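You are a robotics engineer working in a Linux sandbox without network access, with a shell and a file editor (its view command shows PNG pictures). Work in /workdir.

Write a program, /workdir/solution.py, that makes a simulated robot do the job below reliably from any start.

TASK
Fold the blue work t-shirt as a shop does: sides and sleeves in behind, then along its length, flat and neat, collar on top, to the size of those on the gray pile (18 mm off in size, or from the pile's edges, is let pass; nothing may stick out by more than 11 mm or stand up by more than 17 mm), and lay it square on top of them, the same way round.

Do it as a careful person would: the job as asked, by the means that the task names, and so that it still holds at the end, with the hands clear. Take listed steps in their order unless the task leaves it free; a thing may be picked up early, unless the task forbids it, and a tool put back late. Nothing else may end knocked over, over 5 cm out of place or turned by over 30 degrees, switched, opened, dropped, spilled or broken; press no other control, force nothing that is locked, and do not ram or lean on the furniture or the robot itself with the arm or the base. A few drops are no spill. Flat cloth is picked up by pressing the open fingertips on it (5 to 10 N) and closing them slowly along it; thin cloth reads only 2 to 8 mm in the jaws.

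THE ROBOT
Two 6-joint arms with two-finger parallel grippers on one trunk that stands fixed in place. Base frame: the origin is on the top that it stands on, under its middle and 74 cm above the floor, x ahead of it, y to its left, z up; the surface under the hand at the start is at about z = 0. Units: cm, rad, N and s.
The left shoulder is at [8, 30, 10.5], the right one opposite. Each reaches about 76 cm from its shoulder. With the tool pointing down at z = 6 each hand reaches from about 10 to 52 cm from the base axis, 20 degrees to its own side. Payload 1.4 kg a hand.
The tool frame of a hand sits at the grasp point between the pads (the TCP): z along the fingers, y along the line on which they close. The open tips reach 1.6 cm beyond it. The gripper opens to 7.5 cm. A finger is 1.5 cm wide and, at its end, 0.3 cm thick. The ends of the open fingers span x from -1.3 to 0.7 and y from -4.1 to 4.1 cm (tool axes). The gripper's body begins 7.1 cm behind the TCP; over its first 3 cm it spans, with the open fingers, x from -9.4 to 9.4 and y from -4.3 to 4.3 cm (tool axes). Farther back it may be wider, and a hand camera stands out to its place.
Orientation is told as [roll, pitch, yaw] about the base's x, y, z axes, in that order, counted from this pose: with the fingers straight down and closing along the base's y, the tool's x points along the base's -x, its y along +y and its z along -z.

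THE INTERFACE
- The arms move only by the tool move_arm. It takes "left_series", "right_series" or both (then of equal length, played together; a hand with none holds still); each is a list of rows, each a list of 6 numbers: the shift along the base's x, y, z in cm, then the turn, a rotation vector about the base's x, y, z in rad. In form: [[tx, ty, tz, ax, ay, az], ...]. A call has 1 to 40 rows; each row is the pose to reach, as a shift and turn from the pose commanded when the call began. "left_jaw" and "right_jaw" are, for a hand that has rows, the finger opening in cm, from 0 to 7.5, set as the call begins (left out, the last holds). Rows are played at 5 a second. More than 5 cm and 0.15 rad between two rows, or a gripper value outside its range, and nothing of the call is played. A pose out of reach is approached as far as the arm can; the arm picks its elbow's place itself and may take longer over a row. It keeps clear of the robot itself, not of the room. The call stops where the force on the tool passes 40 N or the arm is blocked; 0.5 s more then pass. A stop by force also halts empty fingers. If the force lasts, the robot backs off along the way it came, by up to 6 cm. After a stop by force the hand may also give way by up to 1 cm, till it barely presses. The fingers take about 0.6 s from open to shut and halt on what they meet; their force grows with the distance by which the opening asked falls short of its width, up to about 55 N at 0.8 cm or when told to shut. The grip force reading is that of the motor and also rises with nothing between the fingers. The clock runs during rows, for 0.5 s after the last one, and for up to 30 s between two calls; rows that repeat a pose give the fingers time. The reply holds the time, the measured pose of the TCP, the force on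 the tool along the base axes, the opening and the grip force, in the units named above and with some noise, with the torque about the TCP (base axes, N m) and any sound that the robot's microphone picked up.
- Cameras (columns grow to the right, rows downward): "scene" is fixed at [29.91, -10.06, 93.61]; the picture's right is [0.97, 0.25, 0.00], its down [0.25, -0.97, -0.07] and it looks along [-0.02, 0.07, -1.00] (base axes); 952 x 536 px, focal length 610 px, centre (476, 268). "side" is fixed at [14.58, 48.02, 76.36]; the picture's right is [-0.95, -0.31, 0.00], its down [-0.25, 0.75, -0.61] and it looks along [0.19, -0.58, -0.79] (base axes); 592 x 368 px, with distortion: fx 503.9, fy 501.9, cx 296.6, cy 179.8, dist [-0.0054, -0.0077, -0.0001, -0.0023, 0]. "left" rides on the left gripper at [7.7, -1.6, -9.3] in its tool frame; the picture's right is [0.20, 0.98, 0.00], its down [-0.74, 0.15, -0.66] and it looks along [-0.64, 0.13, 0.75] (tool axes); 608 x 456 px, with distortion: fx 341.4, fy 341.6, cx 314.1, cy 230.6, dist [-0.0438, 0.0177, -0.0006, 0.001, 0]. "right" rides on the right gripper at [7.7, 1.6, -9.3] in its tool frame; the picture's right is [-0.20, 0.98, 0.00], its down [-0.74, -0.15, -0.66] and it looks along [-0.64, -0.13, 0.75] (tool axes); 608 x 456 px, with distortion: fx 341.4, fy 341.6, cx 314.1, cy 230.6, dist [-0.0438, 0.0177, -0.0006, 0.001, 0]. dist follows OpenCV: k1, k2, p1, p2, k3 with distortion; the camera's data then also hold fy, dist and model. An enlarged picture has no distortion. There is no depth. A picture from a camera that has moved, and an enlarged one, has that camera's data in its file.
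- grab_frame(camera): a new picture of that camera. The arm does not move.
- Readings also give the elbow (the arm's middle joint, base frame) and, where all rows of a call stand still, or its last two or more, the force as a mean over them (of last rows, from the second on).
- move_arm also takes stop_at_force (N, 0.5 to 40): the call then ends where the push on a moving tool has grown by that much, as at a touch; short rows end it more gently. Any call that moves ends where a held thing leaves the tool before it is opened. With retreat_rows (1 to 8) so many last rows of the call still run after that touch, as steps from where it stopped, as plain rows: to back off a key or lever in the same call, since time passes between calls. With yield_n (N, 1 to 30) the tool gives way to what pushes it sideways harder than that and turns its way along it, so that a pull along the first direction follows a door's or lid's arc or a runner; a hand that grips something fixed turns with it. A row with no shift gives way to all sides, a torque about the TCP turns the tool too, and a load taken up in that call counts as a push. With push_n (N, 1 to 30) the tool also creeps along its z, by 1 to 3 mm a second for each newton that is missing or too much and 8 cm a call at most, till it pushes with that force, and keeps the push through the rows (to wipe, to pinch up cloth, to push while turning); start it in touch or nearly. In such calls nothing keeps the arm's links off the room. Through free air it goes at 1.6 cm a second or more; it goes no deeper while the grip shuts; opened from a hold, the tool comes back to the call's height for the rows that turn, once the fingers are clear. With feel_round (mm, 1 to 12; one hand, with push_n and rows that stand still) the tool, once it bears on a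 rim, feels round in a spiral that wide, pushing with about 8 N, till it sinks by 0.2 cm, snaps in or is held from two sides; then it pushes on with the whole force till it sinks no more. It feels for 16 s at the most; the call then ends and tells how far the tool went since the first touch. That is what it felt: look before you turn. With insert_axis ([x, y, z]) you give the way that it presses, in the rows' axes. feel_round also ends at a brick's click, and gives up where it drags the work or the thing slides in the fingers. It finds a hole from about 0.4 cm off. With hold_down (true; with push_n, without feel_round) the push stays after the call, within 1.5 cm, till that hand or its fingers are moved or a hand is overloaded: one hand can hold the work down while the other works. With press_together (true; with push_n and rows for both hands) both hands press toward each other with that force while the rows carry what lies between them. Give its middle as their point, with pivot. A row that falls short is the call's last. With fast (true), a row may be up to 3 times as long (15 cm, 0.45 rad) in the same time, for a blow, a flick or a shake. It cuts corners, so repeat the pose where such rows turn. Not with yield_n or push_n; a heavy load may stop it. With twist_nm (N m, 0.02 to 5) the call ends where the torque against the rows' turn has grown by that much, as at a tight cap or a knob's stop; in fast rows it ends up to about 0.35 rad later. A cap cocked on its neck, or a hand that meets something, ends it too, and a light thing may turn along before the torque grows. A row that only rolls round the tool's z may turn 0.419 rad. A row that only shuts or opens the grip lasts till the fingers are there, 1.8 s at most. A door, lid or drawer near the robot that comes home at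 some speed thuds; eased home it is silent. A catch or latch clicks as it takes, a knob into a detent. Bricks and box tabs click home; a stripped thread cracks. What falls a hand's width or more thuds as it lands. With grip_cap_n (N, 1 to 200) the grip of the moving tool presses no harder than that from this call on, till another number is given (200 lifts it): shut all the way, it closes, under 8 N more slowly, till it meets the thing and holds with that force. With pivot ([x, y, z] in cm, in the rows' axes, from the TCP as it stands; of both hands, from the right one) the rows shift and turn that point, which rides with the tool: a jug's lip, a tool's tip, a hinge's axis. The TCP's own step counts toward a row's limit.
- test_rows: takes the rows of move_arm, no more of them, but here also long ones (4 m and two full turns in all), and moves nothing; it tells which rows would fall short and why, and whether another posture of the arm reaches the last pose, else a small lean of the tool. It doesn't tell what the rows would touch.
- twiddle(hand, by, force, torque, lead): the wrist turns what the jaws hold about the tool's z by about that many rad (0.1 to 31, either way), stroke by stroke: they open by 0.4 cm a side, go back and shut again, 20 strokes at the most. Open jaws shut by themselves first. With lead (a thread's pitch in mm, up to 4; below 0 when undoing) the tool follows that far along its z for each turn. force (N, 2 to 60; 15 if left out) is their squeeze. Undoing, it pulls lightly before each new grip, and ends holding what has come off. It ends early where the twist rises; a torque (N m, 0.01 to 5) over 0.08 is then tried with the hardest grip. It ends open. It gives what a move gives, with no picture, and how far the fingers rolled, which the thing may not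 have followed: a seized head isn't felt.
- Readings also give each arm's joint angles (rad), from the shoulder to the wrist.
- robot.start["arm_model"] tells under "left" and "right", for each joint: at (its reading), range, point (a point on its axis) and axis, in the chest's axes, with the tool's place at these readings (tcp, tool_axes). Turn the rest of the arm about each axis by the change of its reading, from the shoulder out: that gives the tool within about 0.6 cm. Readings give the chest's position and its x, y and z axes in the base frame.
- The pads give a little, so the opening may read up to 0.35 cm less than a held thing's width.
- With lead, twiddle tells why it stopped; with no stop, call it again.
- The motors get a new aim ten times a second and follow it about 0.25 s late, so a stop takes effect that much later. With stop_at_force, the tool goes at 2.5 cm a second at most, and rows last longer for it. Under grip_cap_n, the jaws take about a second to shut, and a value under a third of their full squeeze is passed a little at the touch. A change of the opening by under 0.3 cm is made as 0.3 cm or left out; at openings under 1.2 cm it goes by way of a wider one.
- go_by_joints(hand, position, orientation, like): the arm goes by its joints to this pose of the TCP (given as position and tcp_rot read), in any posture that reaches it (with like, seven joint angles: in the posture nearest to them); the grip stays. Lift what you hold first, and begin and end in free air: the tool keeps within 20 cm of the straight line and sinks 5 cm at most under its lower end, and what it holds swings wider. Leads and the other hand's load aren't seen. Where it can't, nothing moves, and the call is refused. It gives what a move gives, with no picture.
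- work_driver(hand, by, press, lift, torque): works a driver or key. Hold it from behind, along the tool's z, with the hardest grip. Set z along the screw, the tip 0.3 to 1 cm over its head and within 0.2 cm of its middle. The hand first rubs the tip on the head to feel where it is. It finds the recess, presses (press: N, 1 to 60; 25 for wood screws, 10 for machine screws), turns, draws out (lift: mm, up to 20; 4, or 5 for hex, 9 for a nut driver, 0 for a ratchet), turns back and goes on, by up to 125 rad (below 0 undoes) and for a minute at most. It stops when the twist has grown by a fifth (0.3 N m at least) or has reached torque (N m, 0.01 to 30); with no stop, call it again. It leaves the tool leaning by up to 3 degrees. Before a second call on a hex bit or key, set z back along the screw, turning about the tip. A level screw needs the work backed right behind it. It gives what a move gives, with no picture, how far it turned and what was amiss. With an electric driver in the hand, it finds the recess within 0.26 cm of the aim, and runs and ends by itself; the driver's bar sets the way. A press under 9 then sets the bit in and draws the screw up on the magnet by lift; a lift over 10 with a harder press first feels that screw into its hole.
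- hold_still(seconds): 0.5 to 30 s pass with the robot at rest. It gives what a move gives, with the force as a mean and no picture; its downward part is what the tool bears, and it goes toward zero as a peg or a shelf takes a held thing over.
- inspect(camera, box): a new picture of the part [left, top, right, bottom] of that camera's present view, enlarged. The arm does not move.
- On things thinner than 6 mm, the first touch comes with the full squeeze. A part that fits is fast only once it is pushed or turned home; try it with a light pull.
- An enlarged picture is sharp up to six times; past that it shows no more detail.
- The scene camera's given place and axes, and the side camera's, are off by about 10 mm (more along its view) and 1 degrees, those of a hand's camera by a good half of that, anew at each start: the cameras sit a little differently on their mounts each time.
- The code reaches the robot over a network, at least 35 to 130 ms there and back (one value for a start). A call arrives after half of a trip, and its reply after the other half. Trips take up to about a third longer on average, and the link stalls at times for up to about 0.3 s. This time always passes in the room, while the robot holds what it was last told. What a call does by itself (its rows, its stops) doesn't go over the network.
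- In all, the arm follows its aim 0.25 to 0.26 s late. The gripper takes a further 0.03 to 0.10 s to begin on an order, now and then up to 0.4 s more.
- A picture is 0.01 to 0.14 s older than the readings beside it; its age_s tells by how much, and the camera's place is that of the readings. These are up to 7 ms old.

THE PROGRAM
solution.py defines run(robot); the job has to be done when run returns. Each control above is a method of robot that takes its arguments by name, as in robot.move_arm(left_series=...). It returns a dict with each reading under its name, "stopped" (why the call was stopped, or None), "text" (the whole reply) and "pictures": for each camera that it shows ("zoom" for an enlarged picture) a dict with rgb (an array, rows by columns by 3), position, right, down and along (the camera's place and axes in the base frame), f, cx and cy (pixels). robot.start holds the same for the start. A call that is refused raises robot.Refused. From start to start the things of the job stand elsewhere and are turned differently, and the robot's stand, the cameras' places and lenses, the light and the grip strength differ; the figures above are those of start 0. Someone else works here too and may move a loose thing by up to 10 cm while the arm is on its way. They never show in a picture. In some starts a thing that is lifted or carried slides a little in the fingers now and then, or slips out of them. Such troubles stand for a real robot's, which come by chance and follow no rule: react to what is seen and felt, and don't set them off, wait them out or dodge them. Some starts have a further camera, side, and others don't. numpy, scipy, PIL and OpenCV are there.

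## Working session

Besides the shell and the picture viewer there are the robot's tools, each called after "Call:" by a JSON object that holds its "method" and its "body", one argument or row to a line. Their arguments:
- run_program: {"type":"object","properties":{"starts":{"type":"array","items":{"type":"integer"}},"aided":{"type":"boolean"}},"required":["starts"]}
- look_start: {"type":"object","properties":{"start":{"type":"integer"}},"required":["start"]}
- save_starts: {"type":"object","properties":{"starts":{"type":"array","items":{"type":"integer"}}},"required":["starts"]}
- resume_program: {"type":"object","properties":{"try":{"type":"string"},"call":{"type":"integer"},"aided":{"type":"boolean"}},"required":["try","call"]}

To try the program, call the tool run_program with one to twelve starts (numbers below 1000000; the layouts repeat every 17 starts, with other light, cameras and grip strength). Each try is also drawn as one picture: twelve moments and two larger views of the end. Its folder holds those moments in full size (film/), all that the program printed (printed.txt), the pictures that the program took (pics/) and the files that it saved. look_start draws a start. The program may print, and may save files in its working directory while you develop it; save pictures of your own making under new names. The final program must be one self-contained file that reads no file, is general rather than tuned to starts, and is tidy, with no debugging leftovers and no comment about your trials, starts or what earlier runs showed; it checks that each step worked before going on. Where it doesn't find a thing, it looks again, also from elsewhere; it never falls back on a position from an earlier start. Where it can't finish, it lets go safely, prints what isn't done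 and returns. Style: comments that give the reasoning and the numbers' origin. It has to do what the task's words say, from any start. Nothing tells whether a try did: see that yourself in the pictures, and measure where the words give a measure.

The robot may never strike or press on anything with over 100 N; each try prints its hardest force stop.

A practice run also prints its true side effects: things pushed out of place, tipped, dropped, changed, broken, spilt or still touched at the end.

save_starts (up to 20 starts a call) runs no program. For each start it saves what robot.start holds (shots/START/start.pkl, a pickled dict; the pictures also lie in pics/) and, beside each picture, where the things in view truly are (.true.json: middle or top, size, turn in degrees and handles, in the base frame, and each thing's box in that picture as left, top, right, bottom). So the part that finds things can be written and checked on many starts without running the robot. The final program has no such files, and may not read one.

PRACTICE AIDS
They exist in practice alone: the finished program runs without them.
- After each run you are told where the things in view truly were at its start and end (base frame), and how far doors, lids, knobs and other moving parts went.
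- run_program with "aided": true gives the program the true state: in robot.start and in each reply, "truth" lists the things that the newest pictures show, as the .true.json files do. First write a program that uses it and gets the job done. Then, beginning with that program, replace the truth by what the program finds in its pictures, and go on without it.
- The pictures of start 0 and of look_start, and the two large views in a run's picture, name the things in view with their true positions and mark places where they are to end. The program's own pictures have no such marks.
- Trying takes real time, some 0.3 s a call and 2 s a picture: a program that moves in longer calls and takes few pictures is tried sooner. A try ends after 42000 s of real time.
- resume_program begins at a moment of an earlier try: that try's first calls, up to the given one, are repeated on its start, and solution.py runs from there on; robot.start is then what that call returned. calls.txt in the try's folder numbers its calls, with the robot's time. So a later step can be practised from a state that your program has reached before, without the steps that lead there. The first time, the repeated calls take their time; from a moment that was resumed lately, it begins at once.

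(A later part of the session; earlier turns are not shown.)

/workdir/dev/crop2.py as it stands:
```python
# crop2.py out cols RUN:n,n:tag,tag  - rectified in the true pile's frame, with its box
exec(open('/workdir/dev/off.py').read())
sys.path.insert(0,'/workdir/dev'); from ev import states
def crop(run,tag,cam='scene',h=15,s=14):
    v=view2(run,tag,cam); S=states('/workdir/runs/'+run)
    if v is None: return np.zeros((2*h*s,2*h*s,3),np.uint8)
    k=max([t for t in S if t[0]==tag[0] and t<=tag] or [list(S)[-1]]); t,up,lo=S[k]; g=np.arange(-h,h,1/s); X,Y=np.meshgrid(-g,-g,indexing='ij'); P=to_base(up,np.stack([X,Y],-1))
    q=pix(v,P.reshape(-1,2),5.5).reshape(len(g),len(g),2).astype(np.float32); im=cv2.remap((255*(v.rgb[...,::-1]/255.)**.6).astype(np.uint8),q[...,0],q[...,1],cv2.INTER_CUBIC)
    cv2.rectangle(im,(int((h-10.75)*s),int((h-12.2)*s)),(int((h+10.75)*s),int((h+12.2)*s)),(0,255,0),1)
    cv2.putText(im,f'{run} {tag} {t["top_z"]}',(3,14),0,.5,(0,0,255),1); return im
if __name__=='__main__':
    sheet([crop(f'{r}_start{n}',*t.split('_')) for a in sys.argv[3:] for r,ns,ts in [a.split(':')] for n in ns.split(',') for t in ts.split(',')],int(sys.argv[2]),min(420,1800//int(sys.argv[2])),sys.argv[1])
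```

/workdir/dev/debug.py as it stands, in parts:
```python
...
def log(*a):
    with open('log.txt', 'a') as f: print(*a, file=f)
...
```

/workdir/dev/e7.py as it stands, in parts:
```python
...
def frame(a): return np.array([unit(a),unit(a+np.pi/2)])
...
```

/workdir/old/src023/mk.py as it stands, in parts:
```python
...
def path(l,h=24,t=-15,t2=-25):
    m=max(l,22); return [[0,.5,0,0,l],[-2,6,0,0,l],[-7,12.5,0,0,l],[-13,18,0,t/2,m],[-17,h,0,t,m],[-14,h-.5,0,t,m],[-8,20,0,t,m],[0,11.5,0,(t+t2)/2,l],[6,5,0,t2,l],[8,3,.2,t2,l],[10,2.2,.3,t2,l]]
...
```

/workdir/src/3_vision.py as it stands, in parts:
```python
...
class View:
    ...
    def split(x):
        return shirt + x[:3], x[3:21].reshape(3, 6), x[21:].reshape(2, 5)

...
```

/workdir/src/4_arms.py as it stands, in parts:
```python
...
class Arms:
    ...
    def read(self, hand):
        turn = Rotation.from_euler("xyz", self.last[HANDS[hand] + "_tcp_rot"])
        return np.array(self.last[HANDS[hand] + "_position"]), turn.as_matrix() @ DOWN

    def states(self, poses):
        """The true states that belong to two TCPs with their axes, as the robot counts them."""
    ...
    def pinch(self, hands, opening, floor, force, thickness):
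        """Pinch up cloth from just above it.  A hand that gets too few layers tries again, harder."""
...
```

Call:
{"method": "run_program", "body": {
  "starts": [145,1004,1005,1006,1007,1009,1010,1013,1014,1017,1018,1019],
  "aided": true
}}

```text
start 145: the program ran to its end; ended at 463 s after 220 calls; force stops 0; side effects: none; picture: runs/045_start145/film.png
truly, at the start (base frame, cm): blue work t-shirt middle [34.9, -9.5, 0.2], its own corners (two of the hem, then the upper outer ends) [[44.6, 20.8, 0.2], [9.7, 9.9, 0.3], [12.4, -29.7, 0.3], [64.8, -13.4, 0.3]], the middle of its top edge [41.5, -30.9, 0.2], 100% lying open; folded gray t-shirt middle [39.1, 40.1, 3.1], turned 84.0 degrees; folded gray t-shirt middle [38.1, 40.4, 1.0], turned 81.0 degrees; white wash tub middle [7.0, -56.0, 3.5], turned 90.0 degrees
truly, at the end (base frame, cm): blue work t-shirt middle [40.4, 38.2, 5.1], its own corners (two of the hem, then the upper outer ends) [[26.2, 33.0, 5.0], [28.2, 46.1, 5.2], [33.7, 36.6, 4.9], [37.7, 41.7, 4.6]], the middle of its top edge [29.1, 37.9, 5.3], 29% lying open; white wash tub middle [7.0, -56.0, 3.5], turned 90.0 degrees; folded gray t-shirt middle [39.3, 38.6, 3.1], turned 84.0 degrees; folded gray t-shirt middle [38.8, 39.6, 1.0], turned 84.0 degrees
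Done: the folded shirt lies on the pile.

start 1004: the program ran to its end; ended at 421 s after 193 calls; force stops 0; side effects: none; picture: runs/045_start1004/film.png
truly, at the start (base frame, cm): blue work t-shirt middle [33.9, -8.8, 0.2], its own corners (two of the hem, then the upper outer ends) [[42.9, 21.7, 0.2], [8.3, 10.0, 0.3], [11.9, -29.5, 0.3], [63.9, -12.0, 0.3]], the middle of its top edge [41.0, -30.0, 0.2], 100% lying open; folded gray t-shirt middle [43.7, 41.5, 3.1], turned 109.0 degrees; folded gray t-shirt middle [42.8, 40.2, 1.0], turned 106.0 degrees; white wash tub middle [7.0, -56.0, 3.5], turned 90.0 degrees
truly, at the end (base frame, cm): blue work t-shirt middle [45.3, 40.7, 5.1], its own corners (two of the hem, then the upper outer ends) [[35.9, 29.3, 5.4], [30.2, 41.5, 4.7], [41.7, 35.9, 5.1], [39.8, 40.4, 4.8]], the middle of its top edge [34.5, 38.0, 4.7], 29% lying open; white wash tub middle [7.0, -56.0, 3.5], turned 90.0 degrees; folded gray t-shirt middle [44.1, 40.5, 3.1], turned 109.0 degrees; folded gray t-shirt middle [43.2, 39.8, 1.0], turned 109.0 degrees
Done: the folded shirt lies on the pile.

start 1005: the program ran to its end; ended at 416 s after 190 calls; force stops 0; side effects: none; picture: runs/045_start1005/film.png
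truly, at the start (base frame, cm): blue work t-shirt middle [38.2, -10.4, 0.2], its own corners (two of the hem, then the upper outer ends) [[52.4, 18.0, 0.2], [16.4, 12.6, 0.3], [13.0, -27.0, 0.3], [67.2, -18.9, 0.3]], the middle of its top edge [41.5, -32.5, 0.2], 100% lying open; folded gray t-shirt middle [48.3, 37.5, 3.1], turned 97.0 degrees; folded gray t-shirt middle [47.1, 36.5, 1.0], turned 94.0 degrees; white wash tub middle [7.0, -56.0, 3.5], turned 90.0 degrees
truly, at the end (base frame, cm): blue work t-shirt middle [48.3, 36.2, 5.1], its own corners (two of the hem, then the upper outer ends) [[36.3, 29.4, 5.4], [36.7, 40.9, 4.6], [41.0, 35.0, 5.0], [42.0, 37.1, 4.6]], the middle of its top edge [36.2, 36.5, 4.3], 28% lying open; white wash tub middle [7.0, -56.0, 3.5], turned 90.0 degrees; folded gray t-shirt middle [47.6, 35.9, 3.1], turned 92.0 degrees; folded gray t-shirt middle [46.3, 35.7, 1.0], turned 92.0 degrees
Done: the folded shirt lies on the pile.

start 1006: the program ran to its end; ended at 361 s after 170 calls; force stops 0; side effects: none; picture: runs/045_start1006/film.png
truly, at the start (base frame, cm): blue work t-shirt middle [34.2, -31.6, 0.2], its own corners (two of the hem, then the upper outer ends) [[46.8, -2.5, 0.2], [11.1, -9.9, 0.3], [9.9, -49.6, 0.3], [63.6, -38.4, 0.3]], the middle of its top edge [38.7, -53.5, 0.2], 100% lying open; folded gray t-shirt middle [42.9, 24.5, 3.1], turned 76.0 degrees; folded gray t-shirt middle [42.0, 24.6, 1.0], turned 73.0 degrees
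truly, at the end (base frame, cm): blue work t-shirt middle [45.1, 22.6, 5.1], its own corners (two of the hem, then the upper outer ends) [[30.7, 20.5, 4.5], [38.0, 37.5, 1.6], [40.5, 17.4, 5.6], [43.6, 30.2, 4.8]], the middle of its top edge [33.8, 25.7, 4.7], 28% lying open; white wash tub middle [7.0, -76.0, 3.5], turned 90.0 degrees
Done: the folded shirt lies on the pile.

start 1007: the program ran to its end; ended at 382 s after 180 calls; force stops 0; side effects: none; picture: runs/045_start1007/film.png
truly, at the start (base frame, cm): blue work t-shirt middle [36.7, -12.1, 0.2], its own corners (two of the hem, then the upper outer ends) [[48.0, 17.6, 0.2], [12.6, 8.6, 0.3], [13.3, -31.1, 0.3], [66.4, -17.6, 0.3]], the middle of its top edge [42.3, -33.8, 0.2], 100% lying open; folded gray t-shirt middle [45.8, 37.7, 3.1], turned 83.0 degrees; folded gray t-shirt middle [44.9, 38.1, 1.0], turned 80.0 degrees; white wash tub middle [7.0, -56.0, 3.5], turned 90.0 degrees
truly, at the end (base frame, cm): blue work t-shirt middle [46.9, 36.9, 5.2], its own corners (two of the hem, then the upper outer ends) [[33.0, 30.4, 5.3], [35.8, 41.9, 4.7], [39.2, 37.5, 4.7], [42.6, 39.9, 5.1]], the middle of its top edge [35.3, 39.3, 4.7], 28% lying open; white wash tub middle [7.0, -56.0, 3.5], turned 90.0 degrees; folded gray t-shirt middle [46.4, 36.6, 3.1], turned 89.0 degrees; folded gray t-shirt middle [45.6, 37.2, 1.0], turned 88.0 degrees
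Done: the folded shirt lies on the pile.

start 1009: the program ran to its end; ended at 373 s after 183 calls; force stops 0; side effects: none; picture: runs/045_start1009/film.png
truly, at the start (base frame, cm): blue work t-shirt middle [36.0, -31.0, 0.2], its own corners (two of the hem, then the upper outer ends) [[50.5, -2.8, 0.2], [14.4, -7.8, 0.3], [10.6, -47.3, 0.3], [64.9, -39.8, 0.3]], the middle of its top edge [39.1, -53.2, 0.2], 100% lying open; folded gray t-shirt middle [37.7, 22.2, 3.1], turned 69.0 degrees; folded gray t-shirt middle [36.7, 21.9, 1.0], turned 66.0 degrees
truly, at the end (base frame, cm): blue work t-shirt middle [40.0, 22.4, 5.2], its own corners (two of the hem, then the upper outer ends) [[25.8, 19.8, 4.9], [28.5, 30.1, 5.1], [34.0, 16.9, 5.6], [35.9, 27.6, 5.1]], the middle of its top edge [28.3, 24.6, 4.7], 27% lying open; white wash tub middle [7.0, -76.0, 3.5], turned 90.0 degrees; folded gray t-shirt middle [39.3, 22.6, 3.1], turned 78.0 degrees; folded gray t-shirt middle [38.3, 23.3, 1.0], turned 76.0 degrees
Done: the folded shirt lies on the pile.

start 1010: the program ran to its end; ended at 391 s after 186 calls; force stops 0; side effects: none; picture: runs/045_start1010/film.png
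truly, at the start (base frame, cm): blue work t-shirt middle [38.9, -11.7, 0.2], its own corners (two of the hem, then the upper outer ends) [[53.2, 16.7, 0.2], [17.1, 11.3, 0.3], [13.6, -28.2, 0.3], [67.9, -20.2, 0.3]], the middle of its top edge [42.2, -33.9, 0.2], 100% lying open; folded gray t-shirt middle [44.1, 41.0, 3.1], turned 109.0 degrees; folded gray t-shirt middle [43.2, 39.7, 1.0], turned 106.0 degrees; white wash tub middle [7.0, -56.0, 3.5], turned 90.0 degrees
truly, at the end (base frame, cm): blue work t-shirt middle [45.3, 40.2, 5.2], its own corners (two of the hem, then the upper outer ends) [[34.9, 30.1, 5.3], [31.2, 42.3, 5.3], [39.8, 36.0, 5.1], [42.2, 41.0, 5.1]], the middle of its top edge [35.2, 35.2, 5.8], 28% lying open; white wash tub middle [7.0, -56.0, 3.5], turned 90.0 degrees; folded gray t-shirt middle [44.2, 40.0, 3.1], turned 109.0 degrees; folded gray t-shirt middle [43.2, 39.2, 1.0], turned 109.0 degrees
Done: the folded shirt lies on the pile.

start 1013: the program ran to its end; ended at 431 s after 193 calls; force stops 0; side effects: none; picture: runs/045_start1013/film.png
truly, at the start (base frame, cm): blue work t-shirt middle [37.6, -11.6, 0.2], its own corners (two of the hem, then the upper outer ends) [[50.2, 17.5, 0.2], [14.5, 10.2, 0.3], [13.3, -29.5, 0.3], [67.0, -18.5, 0.3]], the middle of its top edge [42.1, -33.5, 0.2], 100% lying open; folded gray t-shirt middle [36.2, 38.5, 3.1], turned 68.0 degrees; folded gray t-shirt middle [35.1, 38.1, 1.0], turned 65.0 degrees
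truly, at the end (base frame, cm): blue work t-shirt middle [36.8, 37.5, 5.1], its own corners (two of the hem, then the upper outer ends) [[20.4, 35.2, 3.3], [28.8, 49.7, 5.1], [29.6, 38.9, 4.7], [34.7, 42.1, 4.7]], the middle of its top edge [26.1, 39.8, 4.8], 30% lying open; white wash tub middle [7.0, -61.0, 3.5], turned 90.0 degrees; folded gray t-shirt middle [36.1, 37.3, 3.1], turned 67.0 degrees; folded gray t-shirt middle [35.6, 38.0, 1.0], turned 67.0 degrees
Done: the folded shirt lies on the pile.

start 1014: the program ran to its end; ended at 412 s after 187 calls; force stops 1, the hardest at 47 N; side effects: none; picture: runs/045_start1014/film.png
truly, at the start (base frame, cm): blue work t-shirt middle [34.0, -11.0, 0.2], its own corners (two of the hem, then the upper outer ends) [[42.9, 19.5, 0.2], [8.4, 7.8, 0.3], [12.1, -31.8, 0.3], [64.0, -14.2, 0.3]], the middle of its top edge [41.2, -32.2, 0.2], 100% lying open; folded gray t-shirt middle [45.2, 38.1, 3.1], turned 90.0 degrees; folded gray t-shirt middle [44.3, 37.7, 1.0], turned 87.0 degrees; white wash tub middle [7.0, -56.0, 3.5], turned 90.0 degrees
truly, at the end (base frame, cm): blue work t-shirt middle [42.8, 38.2, 5.1], its own corners (two of the hem, then the upper outer ends) [[31.9, 30.8, 5.6], [29.1, 45.2, 1.8], [37.3, 35.6, 4.8], [38.3, 41.6, 4.9]], the middle of its top edge [31.0, 37.7, 4.6], 26% lying open; white wash tub middle [7.0, -56.0, 3.5], turned 90.0 degrees; folded gray t-shirt middle [42.9, 35.1, 3.1], turned 99.0 degrees; folded gray t-shirt middle [41.8, 34.8, 1.0], turned 98.0 degrees
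Not done: folding the shirt along its length, square onto the pile (an edge of the shirt is 4.1 cm off the pile's).

start 1017: the program ran to its end; ended at 381 s after 181 calls; force stops 0; side effects: none; picture: runs/045_start1017/film.png
truly, at the start (base frame, cm): blue work t-shirt middle [34.1, -9.9, 0.2], its own corners (two of the hem, then the upper outer ends) [[43.1, 20.6, 0.2], [8.5, 8.9, 0.3], [12.1, -30.6, 0.3], [64.1, -13.1, 0.3]], the middle of its top edge [41.2, -31.1, 0.2], 100% lying open; folded gray t-shirt middle [46.9, 41.0, 3.1], turned 76.0 degrees; folded gray t-shirt middle [46.0, 41.2, 1.0], turned 74.0 degrees; white wash tub middle [7.0, -56.0, 3.5], turned 90.0 degrees
truly, at the end (base frame, cm): blue work t-shirt middle [48.9, 39.5, 5.2], its own corners (two of the hem, then the upper outer ends) [[34.6, 34.8, 4.7], [37.4, 50.5, 4.8], [43.4, 35.3, 5.4], [45.9, 45.1, 4.9]], the middle of its top edge [37.6, 41.4, 4.8], 28% lying open; white wash tub middle [7.0, -56.0, 3.5], turned 90.0 degrees; folded gray t-shirt middle [47.6, 40.0, 3.1], turned 80.0 degrees; folded gray t-shirt middle [46.9, 41.2, 1.0], turned 79.0 degrees
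Done: the folded shirt lies on the pile.

start 1018: the program ran to its end; ended at 374 s after 179 calls; force stops 0; side effects: none; picture: runs/045_start1018/film.png
truly, at the start (base frame, cm): blue work t-shirt middle [37.8, -10.6, 0.2], its own corners (two of the hem, then the upper outer ends) [[52.6, 17.5, 0.2], [16.4, 12.8, 0.3], [12.2, -26.7, 0.3], [66.7, -19.6, 0.3]], the middle of its top edge [40.7, -32.8, 0.2], 100% lying open; folded gray t-shirt middle [47.3, 43.0, 3.1], turned 85.0 degrees; folded gray t-shirt middle [46.4, 43.1, 1.0], turned 82.0 degrees; white wash tub middle [7.0, -56.0, 3.5], turned 90.0 degrees
truly, at the end (base frame, cm): blue work t-shirt middle [48.2, 41.7, 5.2], its own corners (two of the hem, then the upper outer ends) [[36.2, 35.0, 4.9], [37.0, 46.7, 4.6], [40.9, 40.3, 5.6], [45.3, 45.9, 5.1]], the middle of its top edge [36.2, 45.8, 4.5], 28% lying open; white wash tub middle [7.0, -56.0, 3.5], turned 90.0 degrees; folded gray t-shirt middle [47.2, 41.4, 3.1], turned 83.0 degrees; folded gray t-shirt middle [46.2, 42.2, 1.0], turned 81.0 degrees
Done: the folded shirt lies on the pile.

start 1019: the program ran to its end; ended at 393 s after 187 calls; force stops 0; side effects: none; picture: runs/045_start1019/film.png
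truly, at the start (base frame, cm): blue work t-shirt middle [37.5, -7.6, 0.2], its own corners (two of the hem, then the upper outer ends) [[52.5, 20.3, 0.2], [16.3, 16.0, 0.3], [11.8, -23.4, 0.3], [66.3, -16.9, 0.3]], the middle of its top edge [40.2, -29.8, 0.2], 100% lying open; folded gray t-shirt middle [42.9, 43.2, 3.1], turned 116.0 degrees; folded gray t-shirt middle [42.2, 42.4, 1.0], turned 113.0 degrees; white wash tub middle [7.0, -56.0, 3.5], turned 90.0 degrees
truly, at the end (base frame, cm): blue work t-shirt middle [44.7, 44.5, 5.1], its own corners (two of the hem, then the upper outer ends) [[36.5, 32.1, 5.0], [29.4, 42.7, 5.4], [42.1, 38.8, 5.3], [39.5, 45.0, 4.7]], the middle of its top edge [36.0, 38.0, 4.8], 29% lying open; white wash tub middle [7.0, -56.0, 3.5], turned 90.0 degrees; folded gray t-shirt middle [43.8, 43.4, 3.1], turned 124.0 degrees; folded gray t-shirt middle [43.1, 42.5, 1.0], turned 125.0 degrees
Done: the folded shirt lies on the pile.
```

```bash
cd /workdir; for d in runs/045_start*; do echo -n "${d#runs/045_} $(grep STANDARD $d/log.txt) "; grep JUDGE $d/log.txt | tr -d '[]' | awk '{ if ($2!="None") printf "%+.1f(%+.1f %+.1f) ", $3+$5, $5,$3} END {print ""}'; done; timeout 300 python3 dev/shape.py 045 e01,e02,e03,e04,x01,x02,x03,x04 e04; grep -H -B3 "TEXT" runs/045_start*/log.txt | cut -c1-250 | head -30; timeout 100 python3 dev/crop2.py /tmp/m.png 4 045:145,1004,1005,1006,1007,1009,1010,1013,1014,1017,1018,1019:e04
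```

```text
start1004 STANDARD e04 +2.9(+1.1 +1.8) +1.0(+0.2 +0.8) +1.6(+0.7 +0.9) +1.1(+0.3 +0.7) +0.6(-0.2 +0.8) +0.6(-0.1 +0.8) +0.8(-0.0 +0.9) +1.1(+0.1 +1.0) 
start1005 STANDARD e04 +1.9(+0.2 +1.7) +0.3(+0.1 +0.1) +0.7(+0.2 +0.5) +0.8(+0.3 +0.5) -0.4(+0.0 -0.4) -0.2(+0.0 -0.3) +0.3(+0.1 +0.2) +0.4(+0.2 +0.2) 
start1006 STANDARD e04 +0.6(+0.9 -0.4) +0.2(+0.1 +0.1) +0.6(+0.4 +0.1) +0.5(+0.3 +0.2) -0.5(-0.1 -0.5) -0.4(-0.1 -0.3) -0.3(-0.1 -0.2) +0.0(+0.1 -0.1) 
start1007 STANDARD e04 +0.3(+0.1 +0.2) +0.6(+0.4 +0.2) +0.4(-0.1 +0.4) -0.7(-0.5 -0.3) -1.0(-0.8 -0.2) -1.1(-0.8 -0.3) -1.1(-0.8 -0.3) -0.8(-0.6 -0.2) 
start1009 STANDARD e04 +0.5(-0.1 +0.5) -0.2(-0.2 +0.1) +0.4(+0.2 +0.2) +0.6(+0.1 +0.4) -0.5(-0.5 +0.0) -0.3(-0.3 +0.0) -0.1(-0.2 +0.2) +0.1(-0.2 +0.3) 
start1010 STANDARD e04 -0.2(+0.5 -0.7) -0.9(-0.2 -0.7) +0.2(+0.3 -0.2) +0.1(+0.3 -0.2) -0.9(-0.5 -0.4) -0.7(-0.3 -0.4) -0.2(+0.2 -0.4) +0.3(+0.3 -0.0) 
start1013 STANDARD e04 +2.4(+0.7 +1.7) +1.7(+0.0 +1.6) +1.5(+0.1 +1.4) +1.2(+0.1 +1.1) +0.7(-0.5 +1.2) +0.9(-0.5 +1.4) +1.2(-0.3 +1.4) +1.4(-0.1 +1.5) 
start1014 STANDARD e04 +1.5(+1.0 +0.4) +0.3(-0.4 +0.7) -0.3(-1.7 +1.5) -1.2(-3.1 +1.9) -2.1(-4.2 +2.1) -2.0(-4.2 +2.2) -1.9(-4.1 +2.2) -1.9(-4.1 +2.2) 
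start1017 STANDARD e04 +2.2(+0.2 +2.0) +1.0(+0.1 +0.9) +0.7(+0.3 +0.4) +0.4(+0.1 +0.3) -0.3(-0.3 +0.0) -0.2(-0.3 +0.1) +0.0(-0.2 +0.2) +0.2(-0.1 +0.3) 
start1018 STANDARD e04 +1.5(+0.4 +1.1) -0.3(-0.4 +0.1) +0.9(+0.1 +0.8) +0.6(+0.1 +0.5) -0.6(-0.6 +0.0) -0.4(-0.5 +0.1) -0.2(-0.2 +0.0) +0.0(-0.1 +0.2) 
start1019 STANDARD e04 +1.2(+0.3 +0.9) +0.1(-0.4 +0.4) +1.2(+0.2 +1.0) +1.1(+0.1 +1.0) +0.2(-0.7 +0.8) +0.4(-0.6 +1.0) +0.5(-0.6 +1.1) +0.7(-0.6 +1.3) 
start145 STANDARD e12 +1.9(-0.1 +2.0) +0.9(-0.0 +0.9) +0.8(+0.2 +0.5) +0.9(+0.0 +0.9) +0.1(-0.2 +0.3) +0.3(-0.1 +0.4) +0.4(-0.0 +0.4) +0.8(+0.1 +0.7) 
w8 w3 w-3 w-8 | L W | stick back right front left | top
gray [ 19.1  20.1  20.6  20.9  23.6  20.9   1.0   1.0   0.8   0.6]
e01 [ 17.5  19.4  21.8  22.5  24.5  22.8   1.2   1.3   1.5   1.2   8.3] sd [ 3.2  0.9  0.9  0.4]
e02 [ 17.5  19.4  21.3  21.5  24.5  22.0   1.2   1.1   1.5   1.1   8.3] sd [ 3.5  0.8  0.7  0.4]
e03 [ 18.9  20.2  21.7  21.7  24.7  22.2   1.2   1.1   1.3   1.1   7.5] sd [ 0.8  0.5  0.4  0.3]
 145 [  7.5  15.1  21.7  22.1  24.0  22.1   1.1   0.7   2.7   1.1   7.8] 
1004 [ 19.8  21.4  22.1  22.1  25.1  22.6   1.2   1.2   1.0   0.9   7.7] 
1005 [ 18.9  20.4  21.1  21.4  24.2  22.3   0.9   1.3   1.3   1.1   7.1] 
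1006 [ 18.7  20.3  21.9  21.0  24.1  21.9   0.9   1.2   1.2   0.9   7.1] 
1007 [ 18.4  19.9  20.5  20.0  24.9  20.7   1.2   0.8   1.3   0.9   7.3] 
1009 [ 17.9  18.9  20.4  21.9  24.9  22.0   1.3   1.2   1.6   1.4   7.2] 
1010 [ 19.8  20.0  20.9  21.6  24.5  21.6   1.2   0.8   1.2   1.1   7.4] 
1013 [ 19.6  20.6  22.3  21.9  24.9  22.4   1.6   1.0   1.2   0.9   7.1] 
1014 [ 18.1  18.8  20.6  19.3  24.4  21.0   1.3   1.1   1.4   1.1   7.6] 
1017 [ 18.5  20.0  21.5  21.8  24.8  22.1   1.1   1.0   1.3   1.2   7.5] 
1018 [ 19.9  20.9  21.8  21.9  25.5  22.1   1.8   0.9   0.9   1.0   7.3] 
1019 [ 19.2  20.6  22.1  21.9  25.0  22.5   1.0   1.2   1.1   1.1   7.2] 
e04 [ 18.0  19.7  21.4  21.4  24.7  22.0   1.2   1.0   1.4   1.1   7.4] sd [ 3.2  0.9  0.6  0.2]
x01 [ 18.0  19.6  20.5  20.5  24.7  21.2   1.2   0.9   1.4   0.9   7.5] sd [ 3.3  1.0  0.5  0.3]
x02 [ 17.9  19.6  20.7  20.8  24.7  21.3   1.2   0.9   1.4   0.9   7.4] sd [ 3.5  1.0  0.6  0.3]
x03 [ 18.9  20.1  20.9  20.9  24.8  21.5   1.2   1.0   1.2   1.0   7.4] sd [ 0.7  1.0  0.7  0.2]
x04 [ 17.9  19.7  21.1  21.1  24.6  21.7   1.2   0.9   1.3   1.0   7.3] sd [ 3.5  1.0  0.6  0.2]
runs/045_start1013/log.txt-[20] a go<set_jaws<let_go n=1 t=31.2 real=404 
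runs/045_start1013/log.txt-     left [45.16 11.48  1.53] [-78. -13.   6.] err [-0.08 -0.29  0.03] F [-2.6, 1.2, -0.5] w 3.52
runs/045_start1013/log.txt-     right [ 55.22 -27.95   1.58] [102.   3.  -2.] err [1.32 0.15 0.08] F [-0.1, 0.1, -0.2] w 3.52
runs/045_start1013/log.txt:     !! TEXT ["right: row 1 (row 1: the arm can't take that pose from this posture; short by 0.0 cm and 0.052 rad)"]
--
runs/045_start1014/log.txt-[20] a go<set_jaws<let_go n=1 t=30.9 real=383 
runs/045_start1014/log.txt-     left [44.7  13.58  1.46] [-71. -18.   5.] err [ 1.   -0.76 -0.04] F [0.2, -0.3, 0.6] w 3.49
runs/045_start1014/log.txt-     right [ 51.72 -25.75   1.61] [110.   4.  -3.] err [ 0.09 -0.07  0.11] F [1.9, -0.1, 0.7] w 3.52
runs/045_start1014/log.txt:     !! TEXT ["left: row 1 (row 1: the arm can't take that pose from this posture; short by 0.0 cm and 0.052 rad)"]
--
runs/045_start1014/log.txt-BACK -1 [ -3.76 -23.59] -4
runs/045_start1014/log.txt-[175] f travel<push_pile<put_back n=24 t=380.3 real=5510 
runs/045_start1014/log.txt-     left [37.19 -0.08  5.35] [-96.   7. -12.] err [-1.07  0.71  3.35] F [2.3, -3.0, 2.1] w 7.49
runs/045_start1014/log.txt:     !! TEXT ['stopped in row 24 (left hand): the force on the tool passed its limit at 47 N (the readings are from after the stop); the commanded pose is now the measured one']
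```

View /tmp/m.png

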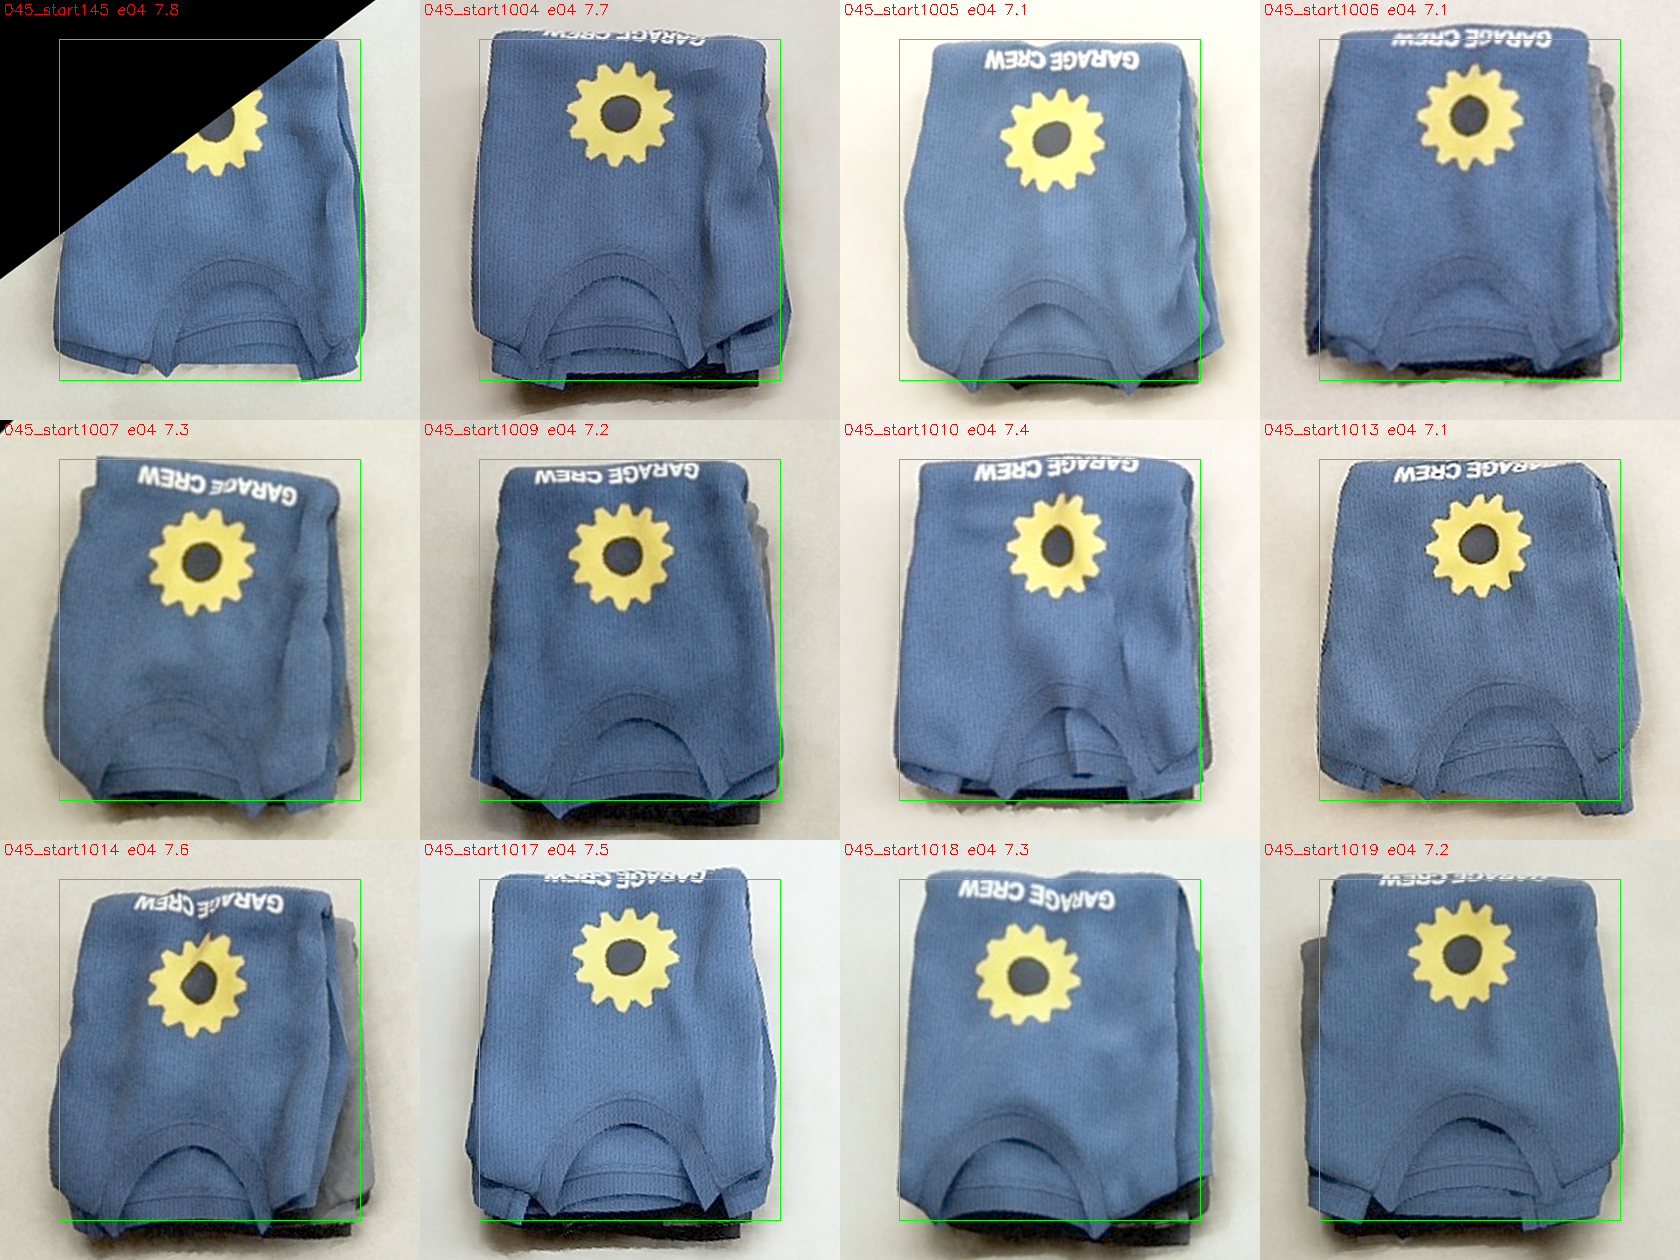

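```bash
cd /workdir; sed -n '/LAYON/,/STANDARD/p' runs/045_start1014/log.txt | grep -E "PILE|OVER|JUDGE|nudge|OFF|LAYON" -A0 | cut -c1-200 | head -40; grep -A2 "carry<nudge" runs/045_start1014/log.txt | cut -c1-160 | head -12; grep "^cal" runs/045_start*/log.txt; timeout 100 python3 dev/hem.py 045
```

```text
LAYON [40.45 13.65 -3.28]
--
OFF h01 [-0.35 -1.24  0.04]
--
OFF h02 [0.03 0.38 0.01]
--
JUDGE [ 0.4   0.44 -0.11  1.04]
OVER e01 [ 0.88  1.04  0.92 -0.5  -0.08  0.44  0.28 -1.05]
[86] e travel<nudge_sides<tidy n=14 t=185.1 real=3039 
--
[88] e carry<nudge_sides<tidy n=41 t=194.4 real=3229 
--
  PILE e02 [41.1, 13.4, 3.1] 1.0
  PILE e02 [40.2, 13.7, 1.0] 0.0
JUDGE [ 1.02  0.7   0.02 -0.42]
OVER e02 [-0.57 -0.42 -0.42 -1.3   0.66  0.7   0.6  -1.27]
[91] e travel<nudge_sides<tidy n=14 t=201.5 real=3236 
--
[93] e carry<nudge_sides<tidy n=45 t=211.7 real=3440 
--
  PILE e03 [40.5, 12.4, 3.1] 5.0
  PILE e03 [39.3, 12.5, 1.0] 3.0
JUDGE [ 1.85  1.46  0.08 -1.72]
OVER e03 [-1.86 -1.72 -1.73 -2.6   1.46  1.43  1.14  0.71]
[120] e travel<nudge_sides<tidy n=14 t=259.3 real=4147 
--
[122] e carry<nudge_sides<tidy n=55 t=271.4 real=4499 
--
  PILE e04 [39.4, 10.9, 3.1] 5.0
  PILE e04 [38.3, 11.0, 1.0] 4.0
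JUDGE [ 2.76  1.89 -0.93 -3.09]
OVER e04 [-3.15 -3.09 -3.12 -3.94  1.8   1.43  1.14  0.86]
[88] e carry<nudge_sides<tidy n=41 t=194.4 real=3229 
     left [31.68 28.91  8.55] [-3. -4. -0.] err [-1.08  0.79 -0.45] F [-0.5, -0.6, -2.3] w 0.0
     right [30.92  0.3   8.56] [-4.  4. -1.] err [-0.24  0.14 -0.44] F [-0.8, 0.2, -0.2] w 0.0
--
[93] e carry<nudge_sides<tidy n=45 t=211.7 real=3440 
     left [31.73 28.93  8.62] [-3. -4. -0.] err [-1.04  0.82 -0.38] F [-0.6, 0.2, -0.8] w 0.0
     right [30.96  0.4   8.49] [-4.  4. -1.] err [-0.21  0.24 -0.51] F [-0.1, 0.5, -0.8] w 0.0
--
[122] e carry<nudge_sides<tidy n=55 t=271.4 real=4499 
     left [29.22 29.02  8.63] [-3. -4. -0.] err [-1.05  0.76 -0.37] F [0.1, 0.1, -1.4] w 0.0
     right [28.43  0.49  8.46] [-4.  4. -1.] err [-0.24  0.18 -0.54] F [-1.4, -1.4, -1.3] w 0.0
--
runs/045_start1004/log.txt:cal 0.94 [ 0.38 -3.78 -0.85 -0.87 -0.55  0.59] [ 0.03 -0.1  -0.02  0.08]
runs/045_start1005/log.txt:cal 0.9605263157894737 [ 1.02  1.43 -0.09 -0.09 -3.92  0.2 ] [-0.01  0.28 -0.03 -0.22]
runs/045_start1006/log.txt:cal 0.8513157894736842 [-0.11 -2.8  -0.59  1.68 -0.74  0.16] [ 0.09 -0.25 -0.06  0.26]
runs/045_start1007/log.txt:cal 0.937046004842615 [ 1.53  2.48  4.58  1.31 -4.75  2.74] [ 0.02 -0.07 -0.02  0.09]
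runs/045_start1009/log.txt:cal 0.8311170212765957 [-1.24  3.1  -0.15  1.91 -0.28  1.44] [-0.04  0.01  0.04  0.04]
runs/045_start1010/log.txt:cal 0.9317904993909866 [ 1.2   1.99 -1.36 -0.3   0.22  3.92] [ 0.    0.25  0.01 -0.17]
runs/045_start1013/log.txt:cal 0.9344073647871116 [ 0.56  1.43 -5.41 -2.04  1.69  0.35] [ 0.01  0.29  0.02 -0.23]
runs/045_start1014/log.txt:cal 0.985731272294887 [-0.19  4.61  0.59  0.35 -2.96 -2.01] [ 0.02  0.25 -0.01 -0.18]
runs/045_start1017/log.txt:cal 0.9790748898678414 [-0.25  1.05  0.85 -1.53 -0.04  1.63] [ 0.03 -0.15  0.01  0.08]
runs/045_start1018/log.txt:cal 0.9362139917695473 [ 1.92  2.16 -1.46  0.69 -1.89 -1.87] [ 0.05  0.11  0.13 -0.04]
runs/045_start1019/log.txt:cal 0.9275675675675675 [-1.63 -2.54 -2.   -2.78  3.35 -0.02] [-0.05  0.2   0.14 -0.14]
runs/045_start145/log.txt:cal 0.9908675799086758 [-0.75 -0.18 -0.32  2.53 -1.19  1.92] [-0.06 -0.06 -0.02  0.07]
strip: hemL hemR neck | edges L at -20 0 22, R | lay: hemL hemR neck | L at -9 -4 8, R | W
145 [ 3.0 -4.4 -2.0 10.0  9.9  nan 10.6  9.2 10.7] [ 6.0 -8.7 -2.7 11.1 10.9  nan 12.1 12.3 10.0 23.4]
004 [ 4.9 -5.9 -0.6  9.7 10.1 11.0 10.3  9.2 11.6] [  6.0 -10.8   1.0  12.0  11.8  10.1  12.2  12.3   9.7  24.4]
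005 [ 4.7 -2.2  0.2  9.6  9.6 10.0 10.1  9.0 10.6] [ 5.2 -7.7  0.7  9.9  9.6  8.7 13.4 12.7  9.9 23.5]
006 [ 5.6 -2.6 -0.2  9.3  9.3 10.8  9.3  9.4 10.4] [12.1 -6.0 -0.1 11.7 11.8 10.1 10.1 10.2  8.4 22.0]
007 [ 0.9 -3.5 -1.3  9.3  9.5  9.2  9.9  8.6 10.0] [ 4.7 -7.4  1.5 11.4 11.4  9.2 10.4  9.9  9.1 21.9]
009 [ 3.8 -2.9  0.3  9.8  9.4  9.2  9.7  9.0  9.4] [ 5.1 -6.0 -0.6 11.0 10.3  9.3 11.0 10.6  8.2 21.9]
010 [ 3.6 -4.4 -1.3 10.4  9.9 10.4 10.5  9.6 10.7] [ 8.2 -5.8 -1.3 11.2 11.1  9.4 10.2  9.9 10.0 21.5]
013 [ 6.2 -4.0 -0.5 10.0  9.8  9.7 11.1  8.7 10.8] [ 9.2 -8.3 -1.8 10.6 10.6  9.4 12.2 12.8 10.3 24.0]
014 [ 6.3 -4.3  0.6  9.8  9.8 11.0 10.5  9.3 11.6] [10.4 -5.9  1.8 11.6 11.3  8.5 11.4 11.1  8.9 23.1]
017 [ 3.8 -5.2 -1.0  9.7  9.7 10.8  9.8  9.0 10.9] [ 8.9 -9.1 -0.5 12.2 11.4  9.6 11.8 10.8  8.7 24.0]
018 [ 3.2 -4.1  0.9  9.7  9.8 10.2 10.5  9.1 10.6] [ 4.2 -8.0  3.0 10.9 10.5  9.4 12.2 12.1 10.7 23.1]
019 [ 2.2 -5.3 -1.0  9.6 10.0 10.1 10.4  9.2 11.0] [ 7.9 -5.3  0.1 11.9 11.8 10.0 10.4 10.8  8.9 22.8]
[ 4.0 -4.1 -0.5  9.7  9.7 10.2 10.2  9.1 10.7  7.3 -7.4  0.1 11.3 11.0  9.4 11.4 11.3  9.4 23.0]
[ 1.5  1.1  0.8  0.3  0.2  0.6  0.5  0.3  0.6  2.4  1.6  1.5  0.6  0.7  0.5  1.0  1.0  0.8  0.9]
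[[ 0.6 -0.1 -0.1  0.1 -0.0  0.6 -0.1  0.5  0.4]
 [-0.1  0.4  0.0  0.1 -0.3 -0.2 -0.1  0.3 -0.3]
 [-0.2 -0.0  0.5 -0.5  0.1  0.2 -0.0 -0.1  0.2]
 [-0.2 -0.7 -0.4 -0.2  0.3  0.5 -0.3  0.3  0.4]
 [ 0.4  0.0  0.5  0.1  0.2  0.1  0.4 -0.3  0.3]
 [ 0.4 -0.4  0.2  0.0  0.5  0.4  0.4 -0.3  0.6]]
```

```bash
cd /workdir; cat > /tmp/p.py <<'E'
import sys,glob,re,numpy as np
sys.path.insert(0,'/workdir/dev'); from ev import states,frame
np.set_printoptions(precision=1,sign=' ',floatmode='fixed',linewidth=200,suppress=True)
for r in sys.argv[1:]:
  for run in sorted(glob.glob(f'/workdir/runs/{r}_start*'),key=lambda r:int(r.split('start')[1])):
    S=states(run)
    if 'e01' not in S: continue
    p0=S['e01'][1]; out=[]
    for k in S:
        if k[0] in 'ex' and k!='e01':
            p=S[k][1]; out.append('%4.1f/%2.0f'%(((p[:2]-p0[:2])@frame(p0[2]).T)[1],np.degrees(p[2]-p0[2])))
    L=open(run+'/log.txt').read()
    z=re.findall(r'go<press<pinch.*\n\s+left \[\s*\S+\s+\S+\s+(\S+)\s*\].*\n\s+right \[\s*\S+\s+\S+\s+(\S+)\s*\]',L)
    print(run[-13:],' '.join(out[:8]),'| z',z[0],z[2],z[-2] )
E
timeout 100 python3 /tmp/p.py 038 039 044 045
```

```text
s/038_start35  0.0/ 0  0.0/ 0  0.0/ 0  0.0/ 0  0.0/ 0  0.0/ 0  0.0/ 0  0.0/ 0 | z ('0.15', '0.2') ('0.19', '0.06') ('0.43', '0.58')
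s/038_start36  0.0/ 0  0.0/ 0  0.0/ 0  0.0/ 0  0.0/ 0  0.0/ 0  0.0/ 0  0.0/ 0 | z ('0.14', '0.05') ('0.16', '-0.13') ('0.15', '-0.18')
s/038_start37  0.0/ 0  0.0/ 0  0.0/ 0  0.0/ 0  0.0/ 0  0.0/ 0  0.0/ 0  0.0/ 0 | z ('0.26', '0.15') ('0.4', '0.03') ('0.38', '0.49')
s/038_start38 -0.0/ 0 -0.0/ 0 -0.0/ 0 -0.0/ 0 -0.0/ 0 -0.0/ 0 -0.0/ 0 -0.0/ 0 | z ('0.21', '-0.11') ('0.35', '-0.11') ('0.3', '-0.22')
s/038_start39  0.0/ 0  0.0/ 0 -0.1/ 0 -0.1/ 0 -0.1/ 0 -0.1/ 0 -0.1/ 0 -0.1/ 0 | z ('0.26', '0.1') ('0.35', '0.05') ('0.99', '0.6')
s/038_start42  0.0/ 0  0.0/ 0  0.0/ 0  0.0/ 0  0.0/ 0  0.0/ 0  0.0/ 0  0.0/ 0 | z ('0.26', '0.46') ('0.3', '0.41') ('1.44', '0.41')
s/038_start43 -0.2/ 0 -0.2/ 0 -0.2/ 0 -0.2/ 0 -0.2/ 0 -0.2/ 0 -0.2/ 0 -0.2/ 0 | z ('0.24', '0.19') ('0.3', '0.21') ('0.99', '0.39')
s/038_start45 -0.2/ 1 -0.2/ 1 -0.2/ 1 -0.2/ 1 -0.2/ 1 -0.2/ 1 -0.2/ 1 -0.2/ 1 | z ('0.44', '0.05') ('0.51', '-0.01') ('2.74', '0.51')
s/038_start46  0.0/ 0  0.0/ 0  0.0/ 0  0.0/ 0  0.0/ 0  0.0/ 0  0.0/ 0  0.0/ 0 | z ('0.07', '0.02') ('0.1', '-0.12') ('1.46', '0.49')
s/038_start47  0.1/-1  0.5/-3  0.6/-3  0.6/-3  0.6/-3  0.6/-3  0.6/-3  0.6/-3 | z ('0.15', '0.24') ('0.16', '0.18') ('1.12', '0.84')
s/038_start48  0.0/ 1 -0.4/ 3 -0.5/ 3 -0.6/ 3 -0.6/ 3 -0.6/ 3 -0.6/ 3 -0.6/ 3 | z ('0.12', '0.16') ('0.16', '0.1') ('1.07', '0.73')
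s/038_start50  0.0/ 0  0.3/-3  0.4/-3  0.4/-3  0.4/-3  0.4/-3  0.4/-3  0.4/-3 | z ('0.26', '0.27') ('0.38', '0.29') ('0.34', '0.23')
s/039_start52  0.0/ 0  0.0/ 0  0.0/ 0 | z ('0.13', '0.13') ('0.18', '0.06') ('0.75', '0.56')
s/039_start53  0.0/ 0  0.0/ 0  0.0/ 0 | z ('0.15', '0.02') ('0.12', '-0.11') ('0.77', '0.64')
s/039_start54 -0.0/ 1 -0.0/ 1 -0.0/ 1 | z ('0.54', '0.04') ('0.44', '0.06') ('0.48', '0.61')
s/039_start55 -0.3/ 1 -0.3/ 1 -0.3/ 1 | z ('0.15', '-0.02') ('0.31', '-0.17') ('0.87', '0.63')
s/039_start57  0.0/ 0  0.0/ 0  0.0/ 0 | z ('0.37', '0.09') ('0.46', '0.05') ('0.55', '0.64')
s/039_start59  0.0/ 0  0.0/ 0 -0.2/ 1 | z ('0.32', '0.49') ('0.27', '0.42') ('0.51', '0.62')
s/039_start61  0.0/ 0  0.0/ 0  0.0/ 0 | z ('0.24', '0.29') ('0.25', '0.31') ('0.83', '0.63')
s/039_start62  0.0/ 0  0.0/ 0  0.0/ 0 | z ('0.48', '0.02') ('0.52', '0.02') ('1.15', '0.64')
s/039_start63 -0.0/ 0 -0.0/ 0  0.0/ 0 | z ('0.08', '0.23') ('0.12', '-0.08') ('0.76', '0.68')
s/039_start64  0.0/ 0  0.0/ 0  0.0/ 0 | z ('0.11', '0.17') ('0.12', '0.16') ('0.72', '0.54')
s/039_start65  0.0/ 0  0.0/ 0  0.0/ 0 | z ('0.15', '0.1') ('0.17', '0.08') ('0.52', '0.59')
s/044_start67  0.0/ 0  0.0/ 0  0.0/ 0 | z ('0.25', '0.22') ('0.36', '0.24') ('0.9', '0.77')
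/044_start103  0.0/ 0  0.0/ 0  0.0/ 0  0.0/ 0  0.0/ 0 | z ('0.1', '0.12') ('0.16', '0.05') ('0.46', '0.53')
/044_start105  0.3/-1  0.0/-3 -1.2/-1 | z ('0.5', '0.09') ('0.47', '0.06') ('0.58', '0.65')
/044_start116 -0.1/ 0  0.2/-1  0.1/ 0  0.3/ 1 | z ('0.14', '0.14') ('0.18', '0.14') ('0.62', '0.52')
/044_start133  0.0/ 0  0.0/ 0  0.0/ 0 | z ('0.15', '0.1') ('0.17', '0.08') ('0.64', '0.6')
/044_start136  0.0/ 0  0.1/-1  0.1/-1  0.4/-2  0.2/ 0 | z ('0.21', '0.3') ('0.25', '0.29') ('0.84', '0.65')
/044_start142 -1.2/ 3 -2.9/ 6 -5.9/10 -5.9/10 -5.9/10 | z ('0.49', '0.15') ('0.5', '0.08') ('0.73', '0.48')
/044_start145  0.0/ 0 | z ('0.25', '0.29') ('0.3', '0.24') ('0.68', '0.57')
/044_start151  0.2/-1  0.7/-4  0.9/-5  1.0/-6  1.1/-6 | z ('0.18', '0.09') ('0.21', '0.01') ('0.77', '0.52')
/044_start160  0.0/ 0  0.0/ 0  0.0/ 0 | z ('0.17', '0.07') ('0.15', '0.02') ('0.92', '0.55')
/044_start164  0.0/ 0  0.0/ 0  0.1/-2 | z ('0.46', '0.07') ('0.53', '-0.') ('1.14', '0.6')
/044_start169  0.1/-1  0.1/-1  0.2/-1  0.3/-1  0.9/-3 | z ('0.26', '0.24') ('0.33', '0.22') ('0.79', '0.8')
/045_start145  0.0/ 0  0.0/ 0  0.0/ 0  0.0/ 0  0.0/ 0  0.0/ 0  0.0/ 0  0.0/ 0 | z ('0.22', '0.25') ('0.29', '0.24') ('0.68', '0.57')
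045_start1004  0.0/ 0  0.0/ 0  0.0/ 0  0.0/ 0  0.0/ 0  0.0/ 0  0.0/ 0 | z ('0.15', '0.05') ('0.21', '0.05') ('0.9', '0.49')
045_start1005  0.0/ 0  0.0/ 0  0.0/ 0 -0.1/ 0 -0.1/ 0 -0.1/ 0 -0.1/ 0 | z ('0.12', '-0.02') ('0.11', '-0.16') ('0.8', '0.64')
045_start1006 -0.2/ 1 -0.2/ 1 -0.2/ 1 -0.4/ 1 -0.4/ 1 -0.4/ 1 -0.4/ 1 | z ('0.3', '0.03') ('0.47', '0.03') ('0.56', '0.58')
045_start1007  0.0/ 0  0.0/ 0 -0.1/ 0 -0.5/ 2 -0.5/ 2 -0.5/ 2 -0.5/ 1 | z ('0.21', '-0.08') ('0.32', '-0.1') ('0.66', '0.68')
045_start1009  0.0/ 0  0.0/ 0  0.0/ 0  0.0/ 0  0.0/ 0  0.0/ 0  0.0/ 0 | z ('0.49', '0.13') ('0.51', '0.06') ('0.81', '0.62')
045_start1010  0.0/ 0  0.0/ 0  0.0/ 0  0.0/ 0  0.0/ 0  0.0/ 0  0.0/ 0 | z ('0.16', '0.05') ('0.14', '-0.03') ('0.56', '0.56')
045_start1013 -0.3/ 1 -0.2/ 0 -0.1/ 0 -0.5/ 1 -0.5/ 1 -0.5/ 1 -0.5/ 1 | z ('0.21', '0.34') ('0.27', '0.29') ('1.06', '0.62')
045_start1014 -0.7/ 3 -1.7/ 7 -3.3/ 7 -3.3/ 7 -3.3/ 7 -3.3/ 7 -3.3/ 7 | z ('0.46', '0.06') ('0.5', '-0.02') ('1.07', '0.48')
045_start1017  0.2/-1  0.1/-1  0.1/-1  0.0/-1  0.0/-1  0.1/-1  0.1/-1 | z ('0.19', '0.15') ('0.16', '0.1') ('0.46', '0.62')
045_start1018  0.0/ 0  0.0/ 0 -0.1/ 0 -0.1/ 0 -0.1/ 0 -0.1/ 0 -0.1/ 0 | z ('0.19', '0.14') ('0.21', '0.03') ('0.8', '0.54')
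045_start1019  0.0/ 0  0.0/ 0  0.0/ 0 -0.2/ 1 -0.2/ 1 -0.2/ 1 -0.2/ 1 | z ('0.26', '0.25') ('0.36', '0.23') ('1.14', '0.71')
```

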